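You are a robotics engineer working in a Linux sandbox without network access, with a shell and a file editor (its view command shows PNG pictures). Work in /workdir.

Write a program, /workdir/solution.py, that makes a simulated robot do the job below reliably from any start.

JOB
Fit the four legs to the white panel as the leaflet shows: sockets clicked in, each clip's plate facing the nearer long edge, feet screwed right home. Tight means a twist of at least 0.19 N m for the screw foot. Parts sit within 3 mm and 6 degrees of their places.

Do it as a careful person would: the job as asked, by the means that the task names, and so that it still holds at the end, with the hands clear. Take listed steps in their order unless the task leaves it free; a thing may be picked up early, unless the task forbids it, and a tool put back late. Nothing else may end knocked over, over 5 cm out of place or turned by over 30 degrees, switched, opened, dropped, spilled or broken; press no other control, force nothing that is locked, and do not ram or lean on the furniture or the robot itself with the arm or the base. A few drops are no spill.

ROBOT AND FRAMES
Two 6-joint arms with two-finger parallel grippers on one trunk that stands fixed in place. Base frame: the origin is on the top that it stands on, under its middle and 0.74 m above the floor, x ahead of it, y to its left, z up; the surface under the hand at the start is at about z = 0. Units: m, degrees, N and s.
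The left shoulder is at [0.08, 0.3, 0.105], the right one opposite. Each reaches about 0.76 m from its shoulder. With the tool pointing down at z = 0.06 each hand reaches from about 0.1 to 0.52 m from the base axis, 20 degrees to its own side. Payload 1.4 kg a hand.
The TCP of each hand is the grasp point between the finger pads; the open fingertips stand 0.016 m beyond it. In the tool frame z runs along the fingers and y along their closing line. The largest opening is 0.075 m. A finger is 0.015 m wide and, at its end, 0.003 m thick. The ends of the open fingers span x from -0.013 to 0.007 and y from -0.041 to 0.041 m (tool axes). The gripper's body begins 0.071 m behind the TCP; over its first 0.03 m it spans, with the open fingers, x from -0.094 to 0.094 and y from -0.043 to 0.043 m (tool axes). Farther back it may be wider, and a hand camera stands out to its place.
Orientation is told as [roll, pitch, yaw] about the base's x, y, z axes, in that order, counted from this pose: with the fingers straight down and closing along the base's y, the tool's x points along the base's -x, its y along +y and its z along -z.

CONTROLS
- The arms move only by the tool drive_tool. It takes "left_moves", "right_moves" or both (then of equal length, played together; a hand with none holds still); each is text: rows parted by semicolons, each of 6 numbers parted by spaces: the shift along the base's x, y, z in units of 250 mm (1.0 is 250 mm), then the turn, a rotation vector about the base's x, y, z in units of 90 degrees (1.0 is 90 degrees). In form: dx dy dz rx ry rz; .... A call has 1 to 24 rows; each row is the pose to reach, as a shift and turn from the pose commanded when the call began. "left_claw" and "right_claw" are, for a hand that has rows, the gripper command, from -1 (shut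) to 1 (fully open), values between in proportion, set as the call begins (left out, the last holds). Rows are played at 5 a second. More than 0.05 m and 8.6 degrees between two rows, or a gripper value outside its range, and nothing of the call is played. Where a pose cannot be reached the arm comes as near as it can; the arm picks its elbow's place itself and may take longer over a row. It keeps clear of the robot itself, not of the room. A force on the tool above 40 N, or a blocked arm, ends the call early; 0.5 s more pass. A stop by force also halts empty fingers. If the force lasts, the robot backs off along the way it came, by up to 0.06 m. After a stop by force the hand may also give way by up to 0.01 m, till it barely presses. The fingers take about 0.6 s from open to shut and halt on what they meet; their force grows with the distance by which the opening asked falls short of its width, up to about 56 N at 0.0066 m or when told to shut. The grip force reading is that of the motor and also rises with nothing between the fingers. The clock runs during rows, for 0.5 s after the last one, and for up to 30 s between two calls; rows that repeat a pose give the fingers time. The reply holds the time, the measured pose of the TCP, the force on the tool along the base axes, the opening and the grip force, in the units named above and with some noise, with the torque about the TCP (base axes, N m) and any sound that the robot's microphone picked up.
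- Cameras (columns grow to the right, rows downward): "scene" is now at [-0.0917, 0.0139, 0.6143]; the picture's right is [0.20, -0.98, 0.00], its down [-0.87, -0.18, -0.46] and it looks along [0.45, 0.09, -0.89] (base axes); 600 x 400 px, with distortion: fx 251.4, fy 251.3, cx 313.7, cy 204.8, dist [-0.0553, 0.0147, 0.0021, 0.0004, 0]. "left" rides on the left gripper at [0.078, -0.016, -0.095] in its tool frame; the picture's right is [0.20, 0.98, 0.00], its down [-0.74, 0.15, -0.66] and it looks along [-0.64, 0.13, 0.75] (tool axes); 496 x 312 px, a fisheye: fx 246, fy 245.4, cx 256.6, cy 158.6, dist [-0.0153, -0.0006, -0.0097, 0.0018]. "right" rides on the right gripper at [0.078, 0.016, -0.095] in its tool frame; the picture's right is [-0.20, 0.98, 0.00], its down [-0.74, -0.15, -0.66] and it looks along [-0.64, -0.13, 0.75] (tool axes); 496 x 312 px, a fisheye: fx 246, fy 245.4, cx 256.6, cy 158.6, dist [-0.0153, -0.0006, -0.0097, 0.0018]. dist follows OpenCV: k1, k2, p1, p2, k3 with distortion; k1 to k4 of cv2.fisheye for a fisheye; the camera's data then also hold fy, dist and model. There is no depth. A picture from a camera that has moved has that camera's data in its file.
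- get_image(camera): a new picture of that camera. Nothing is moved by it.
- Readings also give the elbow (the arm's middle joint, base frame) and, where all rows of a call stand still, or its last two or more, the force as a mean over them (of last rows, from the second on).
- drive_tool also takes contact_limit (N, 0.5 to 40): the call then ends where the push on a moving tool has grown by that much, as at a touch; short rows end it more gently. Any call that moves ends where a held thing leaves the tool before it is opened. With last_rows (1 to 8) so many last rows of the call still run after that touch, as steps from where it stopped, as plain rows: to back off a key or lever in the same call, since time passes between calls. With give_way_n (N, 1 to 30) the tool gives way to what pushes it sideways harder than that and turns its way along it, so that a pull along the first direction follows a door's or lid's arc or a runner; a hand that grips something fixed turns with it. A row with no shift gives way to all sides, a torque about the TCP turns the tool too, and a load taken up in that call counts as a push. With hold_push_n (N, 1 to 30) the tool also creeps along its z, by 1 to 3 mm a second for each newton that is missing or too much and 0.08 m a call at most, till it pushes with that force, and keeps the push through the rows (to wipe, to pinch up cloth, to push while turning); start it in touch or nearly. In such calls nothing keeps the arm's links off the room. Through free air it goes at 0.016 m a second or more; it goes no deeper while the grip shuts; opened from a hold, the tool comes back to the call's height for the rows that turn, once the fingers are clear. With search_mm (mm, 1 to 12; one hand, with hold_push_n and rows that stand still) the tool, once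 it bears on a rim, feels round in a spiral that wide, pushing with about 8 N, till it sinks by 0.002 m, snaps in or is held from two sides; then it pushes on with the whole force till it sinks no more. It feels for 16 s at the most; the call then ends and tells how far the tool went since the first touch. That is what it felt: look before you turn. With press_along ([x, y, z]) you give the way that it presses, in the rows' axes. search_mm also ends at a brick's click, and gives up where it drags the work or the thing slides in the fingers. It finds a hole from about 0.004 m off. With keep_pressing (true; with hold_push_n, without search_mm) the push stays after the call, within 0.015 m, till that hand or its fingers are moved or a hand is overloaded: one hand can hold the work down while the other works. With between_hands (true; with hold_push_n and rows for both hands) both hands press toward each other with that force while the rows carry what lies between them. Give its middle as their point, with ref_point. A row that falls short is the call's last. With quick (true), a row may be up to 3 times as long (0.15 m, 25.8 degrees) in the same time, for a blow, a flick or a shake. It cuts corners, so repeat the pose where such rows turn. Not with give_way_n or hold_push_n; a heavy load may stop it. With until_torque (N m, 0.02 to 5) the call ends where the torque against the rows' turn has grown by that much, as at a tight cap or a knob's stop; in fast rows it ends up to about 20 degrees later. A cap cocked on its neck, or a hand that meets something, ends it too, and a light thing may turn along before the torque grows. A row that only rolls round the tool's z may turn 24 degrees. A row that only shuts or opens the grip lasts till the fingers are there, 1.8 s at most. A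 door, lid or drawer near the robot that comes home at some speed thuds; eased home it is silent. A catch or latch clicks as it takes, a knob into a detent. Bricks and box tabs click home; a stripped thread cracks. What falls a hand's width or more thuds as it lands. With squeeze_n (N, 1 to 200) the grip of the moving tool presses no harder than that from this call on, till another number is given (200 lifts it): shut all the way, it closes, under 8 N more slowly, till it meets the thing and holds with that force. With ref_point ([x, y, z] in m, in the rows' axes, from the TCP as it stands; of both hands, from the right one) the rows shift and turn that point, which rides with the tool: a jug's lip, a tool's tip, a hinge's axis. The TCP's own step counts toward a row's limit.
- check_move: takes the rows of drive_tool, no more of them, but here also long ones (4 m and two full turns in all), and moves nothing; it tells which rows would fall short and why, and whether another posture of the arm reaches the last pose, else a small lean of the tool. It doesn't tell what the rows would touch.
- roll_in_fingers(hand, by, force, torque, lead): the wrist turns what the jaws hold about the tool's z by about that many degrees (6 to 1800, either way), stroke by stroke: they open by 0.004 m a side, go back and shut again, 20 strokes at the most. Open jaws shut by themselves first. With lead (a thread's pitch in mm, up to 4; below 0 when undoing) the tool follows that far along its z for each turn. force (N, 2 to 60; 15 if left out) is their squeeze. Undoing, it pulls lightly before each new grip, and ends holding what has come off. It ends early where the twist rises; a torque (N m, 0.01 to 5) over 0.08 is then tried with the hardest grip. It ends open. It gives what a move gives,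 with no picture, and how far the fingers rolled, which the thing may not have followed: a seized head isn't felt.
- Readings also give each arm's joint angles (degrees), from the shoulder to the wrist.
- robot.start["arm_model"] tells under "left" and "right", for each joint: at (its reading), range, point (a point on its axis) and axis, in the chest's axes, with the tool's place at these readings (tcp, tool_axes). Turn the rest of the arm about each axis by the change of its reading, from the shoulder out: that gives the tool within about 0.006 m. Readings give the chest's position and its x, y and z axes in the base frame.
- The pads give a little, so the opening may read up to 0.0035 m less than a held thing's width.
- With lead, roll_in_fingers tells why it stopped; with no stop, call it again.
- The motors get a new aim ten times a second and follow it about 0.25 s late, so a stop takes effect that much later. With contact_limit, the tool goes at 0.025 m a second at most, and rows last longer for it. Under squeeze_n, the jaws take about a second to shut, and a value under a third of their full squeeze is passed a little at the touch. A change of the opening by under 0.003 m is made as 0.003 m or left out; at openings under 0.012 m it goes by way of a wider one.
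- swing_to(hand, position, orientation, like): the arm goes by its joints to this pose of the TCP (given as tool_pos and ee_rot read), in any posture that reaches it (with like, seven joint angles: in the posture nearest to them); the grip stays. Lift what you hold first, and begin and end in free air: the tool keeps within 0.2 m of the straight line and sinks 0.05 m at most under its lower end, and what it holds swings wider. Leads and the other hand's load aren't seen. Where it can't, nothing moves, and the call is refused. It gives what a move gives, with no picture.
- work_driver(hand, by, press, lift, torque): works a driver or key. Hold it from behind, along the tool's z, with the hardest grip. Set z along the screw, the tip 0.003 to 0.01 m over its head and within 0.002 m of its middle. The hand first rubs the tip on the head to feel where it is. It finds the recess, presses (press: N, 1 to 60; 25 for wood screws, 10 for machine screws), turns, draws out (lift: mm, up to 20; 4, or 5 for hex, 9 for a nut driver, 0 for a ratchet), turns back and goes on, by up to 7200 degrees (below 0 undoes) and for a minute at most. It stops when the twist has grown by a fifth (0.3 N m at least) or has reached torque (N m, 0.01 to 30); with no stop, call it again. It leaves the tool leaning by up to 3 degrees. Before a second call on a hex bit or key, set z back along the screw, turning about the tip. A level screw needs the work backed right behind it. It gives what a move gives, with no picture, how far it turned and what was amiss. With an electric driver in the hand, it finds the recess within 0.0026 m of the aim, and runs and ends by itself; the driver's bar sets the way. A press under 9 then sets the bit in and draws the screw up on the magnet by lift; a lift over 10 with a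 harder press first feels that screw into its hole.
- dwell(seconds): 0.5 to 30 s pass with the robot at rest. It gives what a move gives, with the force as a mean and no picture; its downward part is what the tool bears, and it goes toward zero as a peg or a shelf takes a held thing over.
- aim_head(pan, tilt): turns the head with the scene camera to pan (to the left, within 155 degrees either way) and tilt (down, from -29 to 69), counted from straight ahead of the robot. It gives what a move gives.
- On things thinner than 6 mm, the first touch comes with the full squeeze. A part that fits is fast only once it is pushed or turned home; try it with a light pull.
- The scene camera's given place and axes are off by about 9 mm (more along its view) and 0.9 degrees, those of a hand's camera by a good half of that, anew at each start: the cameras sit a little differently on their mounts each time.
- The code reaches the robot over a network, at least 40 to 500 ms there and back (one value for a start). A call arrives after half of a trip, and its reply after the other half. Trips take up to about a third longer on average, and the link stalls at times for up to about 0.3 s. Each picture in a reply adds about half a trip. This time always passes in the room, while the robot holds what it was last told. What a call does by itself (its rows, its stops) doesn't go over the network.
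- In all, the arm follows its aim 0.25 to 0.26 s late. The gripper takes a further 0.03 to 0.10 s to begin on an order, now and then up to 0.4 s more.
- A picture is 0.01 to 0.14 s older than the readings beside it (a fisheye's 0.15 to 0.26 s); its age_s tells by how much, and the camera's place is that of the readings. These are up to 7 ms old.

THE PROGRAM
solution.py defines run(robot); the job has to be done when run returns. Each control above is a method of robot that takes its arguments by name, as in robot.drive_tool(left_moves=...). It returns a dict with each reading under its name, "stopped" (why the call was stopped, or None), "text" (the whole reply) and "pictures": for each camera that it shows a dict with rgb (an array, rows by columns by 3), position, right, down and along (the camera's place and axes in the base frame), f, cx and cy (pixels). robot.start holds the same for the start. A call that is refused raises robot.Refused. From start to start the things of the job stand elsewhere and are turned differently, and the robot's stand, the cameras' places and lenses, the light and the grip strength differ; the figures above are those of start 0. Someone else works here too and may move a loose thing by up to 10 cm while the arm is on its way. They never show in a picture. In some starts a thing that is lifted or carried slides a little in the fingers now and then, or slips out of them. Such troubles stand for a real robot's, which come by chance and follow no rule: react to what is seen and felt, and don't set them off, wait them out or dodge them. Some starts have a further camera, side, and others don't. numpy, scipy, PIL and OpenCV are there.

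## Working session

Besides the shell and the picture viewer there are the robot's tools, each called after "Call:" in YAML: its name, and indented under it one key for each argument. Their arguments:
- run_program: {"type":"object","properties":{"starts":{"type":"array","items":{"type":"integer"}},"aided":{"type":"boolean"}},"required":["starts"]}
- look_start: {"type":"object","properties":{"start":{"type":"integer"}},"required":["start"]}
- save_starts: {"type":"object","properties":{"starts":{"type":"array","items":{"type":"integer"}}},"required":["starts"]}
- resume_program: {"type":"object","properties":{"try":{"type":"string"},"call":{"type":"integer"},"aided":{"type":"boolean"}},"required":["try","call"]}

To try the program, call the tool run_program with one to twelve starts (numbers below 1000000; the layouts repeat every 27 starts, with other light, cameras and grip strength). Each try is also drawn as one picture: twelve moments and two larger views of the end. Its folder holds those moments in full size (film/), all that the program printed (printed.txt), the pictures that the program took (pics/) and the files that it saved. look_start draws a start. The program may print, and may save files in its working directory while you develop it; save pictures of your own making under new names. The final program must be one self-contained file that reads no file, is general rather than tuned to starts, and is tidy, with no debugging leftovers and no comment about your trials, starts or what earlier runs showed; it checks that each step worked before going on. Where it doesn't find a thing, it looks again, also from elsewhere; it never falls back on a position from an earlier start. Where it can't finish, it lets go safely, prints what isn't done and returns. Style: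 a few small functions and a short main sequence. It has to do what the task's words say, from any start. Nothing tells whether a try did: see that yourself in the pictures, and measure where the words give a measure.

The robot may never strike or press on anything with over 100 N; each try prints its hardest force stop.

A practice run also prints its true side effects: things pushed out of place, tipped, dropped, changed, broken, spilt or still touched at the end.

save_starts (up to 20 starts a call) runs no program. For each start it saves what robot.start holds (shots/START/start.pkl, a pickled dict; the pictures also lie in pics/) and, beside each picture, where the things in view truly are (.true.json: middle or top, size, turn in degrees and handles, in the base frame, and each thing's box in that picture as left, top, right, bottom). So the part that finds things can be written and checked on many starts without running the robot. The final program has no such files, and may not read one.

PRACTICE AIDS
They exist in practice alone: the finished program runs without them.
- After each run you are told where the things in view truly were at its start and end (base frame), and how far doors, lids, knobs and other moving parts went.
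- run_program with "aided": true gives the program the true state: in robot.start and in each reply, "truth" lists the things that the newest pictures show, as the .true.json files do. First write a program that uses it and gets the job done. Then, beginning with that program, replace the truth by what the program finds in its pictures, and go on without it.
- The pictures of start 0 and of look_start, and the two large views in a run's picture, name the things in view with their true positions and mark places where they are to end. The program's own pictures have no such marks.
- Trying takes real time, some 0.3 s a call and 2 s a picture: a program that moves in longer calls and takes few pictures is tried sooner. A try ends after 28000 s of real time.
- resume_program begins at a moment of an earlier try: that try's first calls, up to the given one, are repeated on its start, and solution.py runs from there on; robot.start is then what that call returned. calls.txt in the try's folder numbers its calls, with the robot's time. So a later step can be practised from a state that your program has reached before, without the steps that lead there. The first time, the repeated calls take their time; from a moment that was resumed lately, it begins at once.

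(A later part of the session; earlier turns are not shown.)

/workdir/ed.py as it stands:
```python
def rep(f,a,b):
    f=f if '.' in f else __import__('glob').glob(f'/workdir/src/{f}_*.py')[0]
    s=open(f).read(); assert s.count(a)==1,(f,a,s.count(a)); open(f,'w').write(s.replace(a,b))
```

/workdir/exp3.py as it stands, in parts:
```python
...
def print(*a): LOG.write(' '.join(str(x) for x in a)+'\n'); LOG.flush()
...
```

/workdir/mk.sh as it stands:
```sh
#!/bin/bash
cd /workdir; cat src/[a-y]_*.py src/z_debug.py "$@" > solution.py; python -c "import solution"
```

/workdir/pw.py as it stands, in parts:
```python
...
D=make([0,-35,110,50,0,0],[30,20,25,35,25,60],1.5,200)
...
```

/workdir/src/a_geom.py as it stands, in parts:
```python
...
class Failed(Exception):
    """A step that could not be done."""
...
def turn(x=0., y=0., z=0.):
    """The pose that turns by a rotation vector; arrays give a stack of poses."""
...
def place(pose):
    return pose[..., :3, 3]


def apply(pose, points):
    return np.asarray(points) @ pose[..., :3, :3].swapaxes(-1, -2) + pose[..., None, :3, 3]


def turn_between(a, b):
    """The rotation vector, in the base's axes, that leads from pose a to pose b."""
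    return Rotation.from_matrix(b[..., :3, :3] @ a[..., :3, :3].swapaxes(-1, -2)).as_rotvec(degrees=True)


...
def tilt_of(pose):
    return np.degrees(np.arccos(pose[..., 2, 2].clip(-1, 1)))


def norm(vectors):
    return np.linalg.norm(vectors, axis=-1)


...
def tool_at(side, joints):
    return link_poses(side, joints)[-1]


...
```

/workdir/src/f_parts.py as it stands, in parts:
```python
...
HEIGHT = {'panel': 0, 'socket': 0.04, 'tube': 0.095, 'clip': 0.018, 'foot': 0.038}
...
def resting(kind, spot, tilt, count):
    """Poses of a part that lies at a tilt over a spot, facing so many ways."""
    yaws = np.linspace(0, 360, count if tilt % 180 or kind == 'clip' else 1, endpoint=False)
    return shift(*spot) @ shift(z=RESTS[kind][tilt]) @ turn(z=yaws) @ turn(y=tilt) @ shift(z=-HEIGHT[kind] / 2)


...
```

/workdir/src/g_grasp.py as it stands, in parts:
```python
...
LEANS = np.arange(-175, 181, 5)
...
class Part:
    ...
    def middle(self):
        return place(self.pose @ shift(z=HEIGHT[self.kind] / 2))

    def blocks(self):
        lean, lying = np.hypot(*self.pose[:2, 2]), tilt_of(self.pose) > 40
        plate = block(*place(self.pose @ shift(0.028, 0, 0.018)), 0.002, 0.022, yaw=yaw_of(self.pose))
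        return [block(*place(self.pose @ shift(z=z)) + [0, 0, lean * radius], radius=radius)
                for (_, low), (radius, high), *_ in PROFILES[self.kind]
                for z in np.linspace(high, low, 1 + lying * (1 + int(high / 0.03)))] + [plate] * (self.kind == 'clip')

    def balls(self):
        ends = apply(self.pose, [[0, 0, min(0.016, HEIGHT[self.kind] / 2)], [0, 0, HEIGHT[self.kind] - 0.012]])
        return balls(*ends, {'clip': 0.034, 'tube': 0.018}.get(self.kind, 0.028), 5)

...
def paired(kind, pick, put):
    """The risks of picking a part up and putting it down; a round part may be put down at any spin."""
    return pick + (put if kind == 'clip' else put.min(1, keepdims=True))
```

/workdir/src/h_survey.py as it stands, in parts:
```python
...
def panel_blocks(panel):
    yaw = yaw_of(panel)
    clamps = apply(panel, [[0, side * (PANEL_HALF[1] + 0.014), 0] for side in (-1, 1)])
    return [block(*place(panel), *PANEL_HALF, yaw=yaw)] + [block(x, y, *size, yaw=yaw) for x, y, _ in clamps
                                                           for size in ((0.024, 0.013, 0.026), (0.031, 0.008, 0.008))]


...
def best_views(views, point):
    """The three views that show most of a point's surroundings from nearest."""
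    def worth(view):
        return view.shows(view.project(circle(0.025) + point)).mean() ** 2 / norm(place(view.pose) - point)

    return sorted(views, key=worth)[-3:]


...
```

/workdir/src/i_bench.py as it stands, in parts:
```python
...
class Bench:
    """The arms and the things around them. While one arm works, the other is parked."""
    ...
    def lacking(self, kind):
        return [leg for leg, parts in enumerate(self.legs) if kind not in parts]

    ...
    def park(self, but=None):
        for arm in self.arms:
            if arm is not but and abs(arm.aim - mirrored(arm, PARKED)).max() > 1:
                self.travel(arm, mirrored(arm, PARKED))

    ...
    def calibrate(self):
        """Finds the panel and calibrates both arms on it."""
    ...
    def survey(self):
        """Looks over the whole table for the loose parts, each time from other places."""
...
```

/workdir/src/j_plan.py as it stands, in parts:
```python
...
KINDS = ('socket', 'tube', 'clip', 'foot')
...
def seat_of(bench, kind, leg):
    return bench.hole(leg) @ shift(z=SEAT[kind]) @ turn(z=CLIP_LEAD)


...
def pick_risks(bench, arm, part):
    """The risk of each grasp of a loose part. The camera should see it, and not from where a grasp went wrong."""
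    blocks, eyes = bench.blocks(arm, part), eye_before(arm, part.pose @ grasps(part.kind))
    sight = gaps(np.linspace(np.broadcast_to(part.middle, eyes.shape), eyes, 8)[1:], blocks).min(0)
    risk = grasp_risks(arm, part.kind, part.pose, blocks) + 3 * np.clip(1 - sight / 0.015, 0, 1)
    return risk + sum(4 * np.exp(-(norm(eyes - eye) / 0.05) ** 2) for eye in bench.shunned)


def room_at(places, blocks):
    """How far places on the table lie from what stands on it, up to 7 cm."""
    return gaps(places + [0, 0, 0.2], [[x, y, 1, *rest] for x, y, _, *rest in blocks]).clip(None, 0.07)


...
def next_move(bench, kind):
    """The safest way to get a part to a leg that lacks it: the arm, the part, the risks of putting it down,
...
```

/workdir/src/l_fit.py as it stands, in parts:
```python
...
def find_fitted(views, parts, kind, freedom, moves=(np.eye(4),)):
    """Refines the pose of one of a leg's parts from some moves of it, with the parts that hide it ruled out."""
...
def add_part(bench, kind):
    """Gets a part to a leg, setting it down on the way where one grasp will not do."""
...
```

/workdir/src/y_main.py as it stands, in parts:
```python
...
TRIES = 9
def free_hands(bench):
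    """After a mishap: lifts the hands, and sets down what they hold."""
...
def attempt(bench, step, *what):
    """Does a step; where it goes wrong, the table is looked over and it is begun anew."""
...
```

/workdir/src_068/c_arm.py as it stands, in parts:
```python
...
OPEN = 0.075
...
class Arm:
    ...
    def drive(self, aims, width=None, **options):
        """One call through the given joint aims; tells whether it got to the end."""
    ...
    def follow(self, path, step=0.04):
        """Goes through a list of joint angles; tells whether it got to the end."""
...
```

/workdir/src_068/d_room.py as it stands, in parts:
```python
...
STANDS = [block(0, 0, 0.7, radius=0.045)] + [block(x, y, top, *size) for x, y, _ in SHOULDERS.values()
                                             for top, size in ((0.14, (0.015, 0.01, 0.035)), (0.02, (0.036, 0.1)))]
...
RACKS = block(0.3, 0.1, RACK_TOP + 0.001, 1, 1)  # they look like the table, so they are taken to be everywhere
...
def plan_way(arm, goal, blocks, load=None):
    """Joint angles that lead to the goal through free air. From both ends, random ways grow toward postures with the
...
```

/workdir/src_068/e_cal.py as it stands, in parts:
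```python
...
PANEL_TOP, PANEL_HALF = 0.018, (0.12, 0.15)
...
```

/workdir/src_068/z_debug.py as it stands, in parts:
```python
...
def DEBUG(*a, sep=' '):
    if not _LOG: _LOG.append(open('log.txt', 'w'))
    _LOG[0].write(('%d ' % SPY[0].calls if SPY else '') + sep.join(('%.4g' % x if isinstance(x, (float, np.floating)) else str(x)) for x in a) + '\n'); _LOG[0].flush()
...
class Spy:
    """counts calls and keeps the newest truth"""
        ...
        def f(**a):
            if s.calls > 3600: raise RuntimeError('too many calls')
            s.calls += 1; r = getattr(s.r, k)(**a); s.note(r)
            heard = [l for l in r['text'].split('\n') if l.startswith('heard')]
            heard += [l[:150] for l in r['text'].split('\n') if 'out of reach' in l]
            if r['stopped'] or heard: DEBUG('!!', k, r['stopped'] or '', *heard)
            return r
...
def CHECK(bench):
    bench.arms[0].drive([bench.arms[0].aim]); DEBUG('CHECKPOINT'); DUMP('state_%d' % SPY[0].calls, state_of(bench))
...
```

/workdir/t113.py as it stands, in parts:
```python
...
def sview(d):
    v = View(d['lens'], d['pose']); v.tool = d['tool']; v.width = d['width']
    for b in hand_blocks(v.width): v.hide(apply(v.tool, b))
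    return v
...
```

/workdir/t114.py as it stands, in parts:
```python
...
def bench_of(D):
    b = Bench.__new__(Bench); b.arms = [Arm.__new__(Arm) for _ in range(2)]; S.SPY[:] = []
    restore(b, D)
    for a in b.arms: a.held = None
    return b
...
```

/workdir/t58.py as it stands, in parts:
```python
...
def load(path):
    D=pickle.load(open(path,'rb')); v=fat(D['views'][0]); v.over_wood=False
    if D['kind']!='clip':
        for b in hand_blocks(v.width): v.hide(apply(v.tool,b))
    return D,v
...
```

View /workdir/v/g.png

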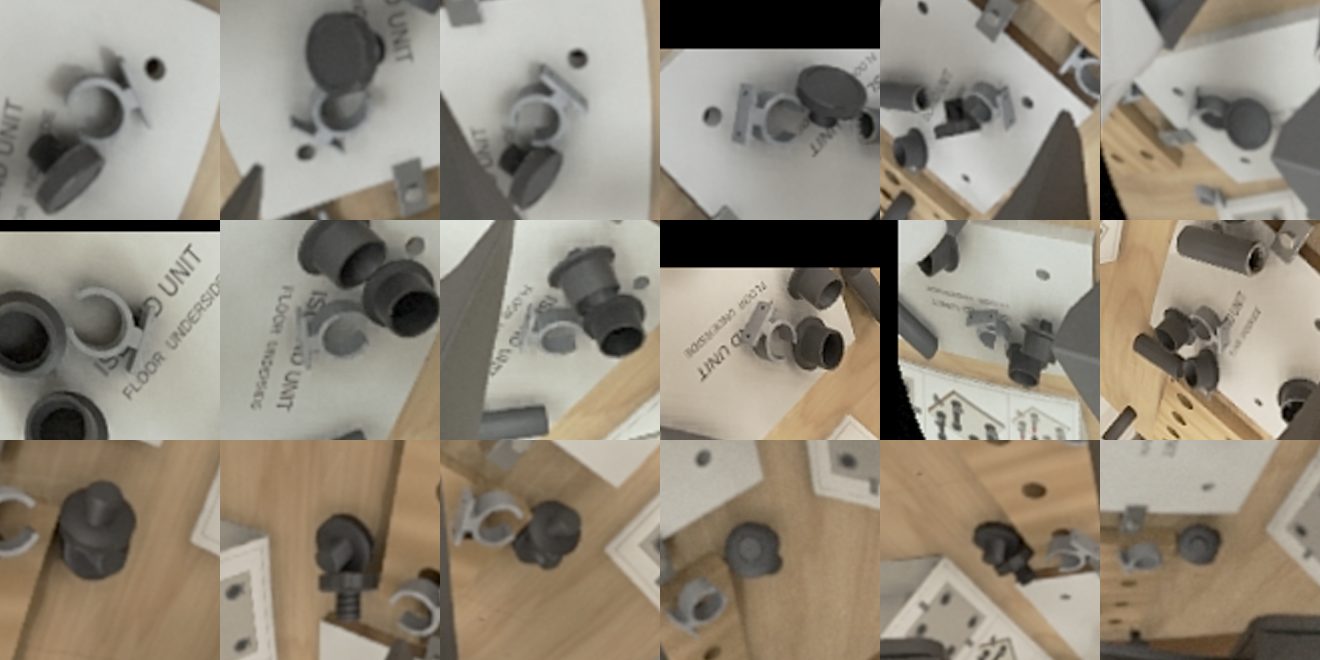

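```bash
cd /workdir && ls runs/068_start441 | grep state | tr '\n' ' ' && cat > t119.py <<'E'
"""planner on random fallen poses"""
from t114 import *
def bench_at(f):
    b = bench_of(pickle.load(open(f, 'rb'))); return b
def solve_case(b, kind, part):
    b.loose = [p for p in b.loose if p.kind != kind] + [part]; out = []; t0 = time.time()
    for _ in range(7):
        log = []; S.DEBUG = lambda *a, **k: log.append(a)
        m = next_move(b, kind)
        if m is None: return False, out + ['NONE'], time.time() - t0
        arm, part, put, leg, spot = m
        r = paired(kind, pick_risks(b, arm, part), put); lean = LEANS[r.argmin() // 36]
        out.append('%s%+d r%.0f>%s' % (arm.side[0], lean, r.min(), 'leg' if spot is None else '%.0f@%.2f' % (tilt_of(spot), place(spot)[0])))
        if spot is None: return True, out, time.time() - t0
        part.pose = spot
    return False, out, time.time() - t0
def case(k):
    rng = np.random.default_rng(k); kind = KINDS[k % 4]
    d = sorted(glob.glob('/workdir/runs/068_start*'))[rng.integers(12)]
    fs = sorted(glob.glob(d + '/state_*.pkl'), key=lambda f: int(f.split('_')[-1][:-4]))
    while True:
        b = bench_at(fs[rng.integers(len(fs))])
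        now = [x for x in KINDS if b.lacking(x)]
        if now and now[0] == kind and len(b.fixed) > 2: break
    tilt = {'socket': [30, 106, 106], 'tube': [90] * 3, 'clip': [0, 90, 90], 'foot': [58, 58, 180]}[kind][rng.integers(3)]
    while True:
        xy = rng.uniform([0.1, -0.2], [0.52, 0.6]); z = PANEL_TOP * (room_at(np.r_[xy, 0], panel_blocks(b.panel)[:1]) < 0)
        pose = resting(kind, [*xy, z], tilt, 36)[rng.integers(36) if tilt % 180 or kind == 'clip' else 0]
        bl = [x for x in b.blocks(b.arms[0])[:] + STANDS if x[2] > z + 0.001]
        if room_at(apply(pose, [[0, 0, 0], [0, 0, HEIGHT[kind] / 2], [0, 0, HEIGHT[kind]]]), bl).min() > 0.024: break
    ok, out, dt = solve_case(b, kind, Part(kind, pose))
    return '%s %s %d at %s z%.0f left %d: %s  %.0fs' % ('ok  ' if ok else 'FAIL', kind, tilt, xy.round(2), z * 1000, len(b.lacking(kind)), ' '.join(out), dt)
if __name__ == '__main__':
    for r in Pool(2).imap(case, range(int(sys.argv[1]), int(sys.argv[2]))): print(r, flush=True)
E
time OMP_NUM_THREADS=1 timeout 400 python t119.py 0 40
```

```text
state_1018.pkl state_1145.pkl state_1199.pkl state_1339.pkl state_1389.pkl state_1515.pkl state_1604.pkl state_161.pkl state_1748.pkl state_210.pkl state_258.pkl state_306.pkl state_359.pkl state_417.pkl state_469.pkl state_522.pkl state_573.pkl state_656.pkl state_763.pkl state_861.pkl state_968.pkl ok   socket 30 at [0.1  0.49] z0 left 4: l+0 r7>leg  1s
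ok   tube 90 at [0.28 0.46] z0 left 3: l+60 r23>0@0.38 l+20 r0>leg  6s
FAIL clip 90 at [0.14 0.28] z0 left 3: NONE  4s
ok   foot 180 at [0.14 0.15] z0 left 2: l+150 r43>95@0.32 l+85 r17>58@0.12 l+50 r3>leg  22s
ok   socket 106 at [0.17 0.5 ] z0 left 3: l+105 r29>106@0.30 l+65 r11>30@0.13 r+5 r2>leg  19s
ok   tube 90 at [0.28 0.58] z0 left 2: l+90 r33>90@0.32 l+55 r9>0@0.41 l+20 r0>leg  7s
ok   clip 90 at [0.24 0.34] z0 left 1: l-90 r21>90@0.28 l+50 r8>leg  9s
ok   foot 180 at [0.23 0.5 ] z0 left 3: l+150 r41>95@0.32 l+80 r15>58@0.12 l+45 r2>leg  23s
ok   socket 30 at [0.14 0.18] z0 left 1: l+20 r3>leg  0s
ok   tube 90 at [0.43 0.37] z0 left 2: l-55 r21>leg  6s
ok   clip 0 at [ 0.32 -0.09] z0 left 2: l+15 r5>leg  2s
ok   foot 58 at [ 0.35 -0.18] z0 left 1: r-20 r8>0@0.11 l+25 r1>leg  1s
ok   socket 30 at [0.18 0.08] z0 left 3: l+0 r3>leg  1s
ok   tube 90 at [0.22 0.45] z0 left 3: l+65 r17>0@0.34 l+20 r0>leg  1s
FAIL clip 0 at [0.46 0.31] z0 left 2: NONE  7s
ok   foot 180 at [ 0.24 -0.16] z0 left 2: r+150 r41>95@0.29 l-65 r12>leg  14s
ok   socket 106 at [ 0.36 -0.18] z0 left 3: l-65 r21>30@0.29 l+10 r2>leg  11s
ok   tube 90 at [0.36 0.39] z0 left 1: l+85 r32>90@0.32 l+55 r9>0@0.48 l+25 r0>leg  7s
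ok   clip 0 at [0.51 0.25] z0 left 4: l+15 r5>leg  1s
ok   foot 58 at [0.23 0.37] z0 left 1: l+35 r2>leg  0s
ok   socket 30 at [0.21 0.04] z0 left 2: l+15 r3>leg  0s
ok   tube 90 at [0.36 0.58] z0 left 1: l+95 r39>90@0.34 l+65 r15>0@0.21 l+20 r0>leg  6s
ok   clip 0 at [0.46 0.47] z0 left 3: l+20 r7>leg  2s
ok   foot 58 at [ 0.15 -0.11] z0 left 3: r-35 r7>leg  1s
ok   socket 106 at [0.14 0.39] z0 left 2: l+105 r44>106@0.39 l+65 r12>30@0.27 l+20 r3>leg  18s
ok   tube 90 at [ 0.15 -0.02] z0 left 4: l-55 r22>leg  4s
ok   clip 90 at [0.13 0.37] z0 left 2: l+95 r44>90@0.12 r+55 r11>leg  7s
ok   foot 58 at [0.15 0.06] z0 left 3: r+65 r4>leg  0s
ok   socket 30 at [0.5  0.23] z0 left 4: l+45 r11>leg  1s
ok   tube 90 at [ 0.11 -0.01] z0 left 3: l-55 r22>leg  4s
ok   clip 0 at [0.35 0.43] z0 left 1: l+20 r14>0@0.27 r+5 r14>0@0.11 l+15 r6>leg  9s
ok   foot 58 at [ 0.38 -0.17] z0 left 1: l+20 r5>leg  0s
ok   socket 106 at [0.26 0.06] z0 left 1: l+75 r18>30@0.32 l+25 r3>leg  9s
ok   tube 90 at [ 0.33 -0.04] z0 left 2: r-65 r24>leg  4s
ok   clip 0 at [0.47 0.52] z0 left 2: l+15 r6>leg  3s
ok   foot 58 at [0.49 0.56] z0 left 1: l+65 r19>leg  1s
ok   socket 106 at [ 0.47 -0.  ] z0 left 1: l-65 r24>30@0.34 l+10 r2>leg  11s
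FAIL tube 90 at [ 0.51 -0.15] z0 left 1: NONE  5s
ok   clip 0 at [ 0.3  -0.09] z0 left 2: l+15 r7>leg  3s
ok   foot 58 at [ 0.16 -0.02] z0 left 2: l+55 r3>leg  0s
real	1m57.692s
user	3m47.092s
sys	0m2.232s
```

```bash
cd /workdir && cat > t120.py <<'E'
from t114 import *
def one(f):
    try: D = pickle.load(open(f, 'rb')); b = bench_of(D)
    except Exception as e: return ''
    if not any(b.legs): return ''
    V = [sview(d) for d in D['views']]; out = []
    for leg, parts in enumerate(b.legs):
        for n, kind in enumerate(KINDS):
            if n == 0 or len(parts) < n or len(parts) > n + 1: continue
            have = kind in parts
            part = parts[kind] if have else Part(kind, seat_of(b, kind, leg))
            P = dict(parts, **{kind: part})
            views = best_views(V, part.middle)
            moves = turn(z=range(-40, 41, 10)) if kind == 'clip' else [np.eye(4)]
            out.append('%s%s %.2f' % (kind[0], '+' if have else '-', find_fitted(views, P, kind, [0.002] * 3 + [1, 1, 6 * (kind == 'clip')], moves)[1]))
    return f[14:-4] + ' ' + '  '.join(out)
if __name__ == '__main__':
    fs = [f for f in sorted(glob.glob('/workdir/runs/0[56]?_*/survey_*.pkl') + glob.glob('/workdir/runs/04[4-9]_*/survey_*.pkl')) if int(f.split('_')[-1][:-4]) > 200]
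    for r in Pool(2).imap(one, fs):
        if r: print(r)
E
time OMP_NUM_THREADS=1 timeout 400 python t120.py 2>&1 | tail -50
```

```text
059_start412/survey_799 t+ 0.65  c- 0.14  t+ 0.56  c- 0.18  t+ 0.63  c- 0.14  t- 0.08
059_start412/survey_892 t+ 0.57  c- 0.19  t+ 0.67  c- 0.15  t+ 0.60  c- 0.14  t- 0.06
059_start412/survey_988 t+ 0.62  c- 0.15  t+ 0.53  c- 0.13  t+ 0.65  c- 0.14  t- 0.04
062_start417/survey_1083 t- 0.04  t- 0.02  t- 0.05
062_start419/survey_615 t+ 0.52  c- 0.12  t+ 0.58  c- 0.11  t+ 0.53  c- 0.17  t- 0.01
062_start426/survey_1333 c+ 0.26  f- 0.13  c+ 0.25  f- 0.07  f+ 0.83  c+ 0.24  f- 0.04
064_start417/survey_320 t- 0.04
064_start417/survey_404 t- 0.04
064_start417/survey_500 t- 0.03
064_start418/survey_334 t- 0.03
064_start418/survey_418 t- 0.05
064_start418/survey_563 t- 0.03
064_start420/survey_319 t- 0.01
064_start420/survey_406 t- 0.04
064_start420/survey_505 t- 0.03
064_start421/survey_327 t- 0.03
064_start422/survey_322 t- 0.03
064_start422/survey_458 t- 0.04
064_start422/survey_566 t- 0.05
064_start423/survey_322 t- 0.11
064_start423/survey_406 t- 0.05
064_start423/survey_502 t- 0.06
064_start424/survey_326 t- 0.03
064_start424/survey_413 t- 0.04
064_start424/survey_555 t- 0.03
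064_start425/survey_325 t- 0.06
064_start425/survey_412 t- 0.05
064_start425/survey_508 t- 0.09
064_start426/survey_327 t- 0.05
064_start426/survey_461 t- 0.03
064_start427/survey_325 t- 0.03
064_start427/survey_415 t- 0.03
064_start427/survey_508 t- 0.02
064_start428/survey_320 t- 0.03
064_start428/survey_410 t- 0.04
064_start428/survey_506 t- 0.05
067_start440/survey_300 t- 0.06
068_start442/survey_1425 f+ 0.66  c+ 0.28  f- 0.11  f+ 0.81  c+ 0.32  f- 0.14
068_start442/survey_1709 f+ 0.68  f+ 0.73  f+ 0.52  c+ 0.27  f- 0.20
068_start442/survey_1805 f+ 0.63  f+ 0.57  f+ 0.83  c+ 0.31  f- 0.14
068_start442/survey_1902 f+ 0.61  f+ 0.59  f+ 0.70  c+ 0.36  f- 0.18
068_start442/survey_1998 f+ 0.66  f+ 0.75  f+ 0.79  c+ 0.26  f- 0.11
068_start442/survey_2098 f+ 0.66  f+ 0.73  f+ 0.84  c+ 0.31  f- 0.15
068_start442/survey_2182 f+ 0.70  f+ 0.70  f+ 0.55  c+ 0.25  f- 0.22
068_start442/survey_2278 f+ 0.66  f+ 0.57  f+ 0.84  c+ 0.32  f- 0.14
068_start442/survey_2371 f+ 0.57  f+ 0.57  f+ 0.62  c+ 0.35  f- 0.18
068_start443/survey_1631 f+ 0.64  f+ 0.67  f+ 0.74  c+ 0.28  f- 0.10
068_start450/survey_359 t- 0.04  t- 0.10
068_start451/survey_1866 f+ 0.72  f+ 0.59  f+ 0.75  c+ 0.34  f- 0.13
068_start452/survey_1584 f+ 0.68  f+ 0.65  f+ 0.69  c+ 0.26  f- 0.10
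real	0m36.186s
user	1m5.802s
sys	0m2.744s
```

```bash
cd /workdir && cat > e2.py <<'E'
from ed import rep
rep('i', """        self.loose = []
        known =""", """        for leg, parts in enumerate(self.legs):
            for kind in KINDS[len(parts):][:1] * bool(parts):  # a part that slipped may have dropped into its place
                whole = dict(parts, **{kind: Part(kind, seat_of(self, kind, leg))})
                if find_fitted(best_views(views, whole[kind].middle), whole, kind, [0.002] * 3 + [1, 1, 0])[1] > 0.38:
                    DEBUG('DROPPED IN', kind, leg)
                    self.legs[leg] = whole
        self.loose = []
        known =""")
rep('l', """    for _ in range(7):
        move = next_move(bench, kind)
""", """    if not bench.lacking(kind):
        return
    for _ in range(7):
        move = next_move(bench, kind)
""")
E
python e2.py; cat > x35.py <<'E'

@guarded
def run(robot):
    import os
    global next_move, fit, set_down, TRIES
    here = int(os.getcwd().split('_start')[-1].split('_')[0]); rng = np.random.default_rng(here)
    bench = Bench(Spy(robot)); bench.calibrate(); bench.survey(); CHECK(bench)
    st = dict(drop=False, others=[]); plain_next, plain_fit, plain_down = next_move, fit, set_down; TRIES = 4
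    def dropping(arm, goal):
        del bench.travel
        path = np.vstack([arm.aim, plan_way(arm, goal, bench.blocks(arm) + [RACKS], arm.held.balls())])
        fine = np.vstack([np.linspace(a, b, 60) for a, b in zip(path, path[1:])])
        poses = tool_at(arm.side, fine)
        way = np.r_[0, np.cumsum(np.maximum(norm(np.diff(place(poses), axis=0)) / 0.04, norm(turn_between(poses[:-1], poses[1:])) / 7))]
        at = lambda m: np.array([np.interp(m, way, c) for c in fine.T])
        u = rng.uniform(0.0, 0.9) * way[-1]
        arm.follow([at(m) for m in np.linspace(0, u, 8)])
        DEBUG('DROP', arm.held.kind, place(arm.tool @ arm.held.pose))
        arm.drive([at(u + 0.9 * k) for k in range(1, 4)], min(arm.width + 0.015, OPEN))
        st['others'] = [p.middle for p in bench.loose if p.kind == arm.held.kind]; st['drop'] = False
        arm.held = None; SPY[0].truth = []
        raise Failed('it was dropped')
    def fit(bench, arm, leg):
        if st['drop']: bench.travel = dropping
        return plain_fit(bench, arm, leg)
    def next_move(bench, kind):
        n = KINDS.index(kind); all_loose, blocks = bench.loose, bench.blocks
        keep = [p for p in all_loose if p.kind == kind and any(norm(p.middle - o) < 0.015 for o in st['others'])]
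        bench.lacking = lambda k: [l for l, parts in enumerate(bench.legs) if len(parts) == n]
        for p in keep: p.kind2 = True
        bench.loose = [p for p in all_loose if p not in keep]
        bench.blocks = lambda arm, but=None: blocks(arm, but) + [b for p in keep for b in p.blocks()]
        try: return plain_next(bench, kind) if bench.lacking(kind) else None
        finally: bench.loose = all_loose; del bench.lacking, bench.blocks
    def add(bench, kind):
        if not any(kind in parts for parts in bench.legs): add_part(bench, kind)
    for kind in KINDS:
        st.update(drop=True, others=[])
        try:
            attempt(bench, add, kind); DEBUG('RESULT ok', kind); print(kind, 'ok')
        except (Failed, robot.Refused) as e:
            DEBUG('RESULT lost', kind, e); print(kind, 'LOST', e)
            if kind == 'foot': break
            st.update(drop=False, others=[])
            try:
                free_hands(bench); bench.loose = [p for p in bench.loose if tilt_of(p.pose) < 40 and p.middle[2] < 0.06 and room_at(p.middle, panel_blocks(bench.panel)) > 0]
                attempt(bench, add, kind)
            except (Failed, robot.Refused) as e: print('gave up', e); break
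        CHECK(bench)
    free_hands(bench); bench.park()
E
./mk.sh xs.py x35.py
```

```text
(no output)
```

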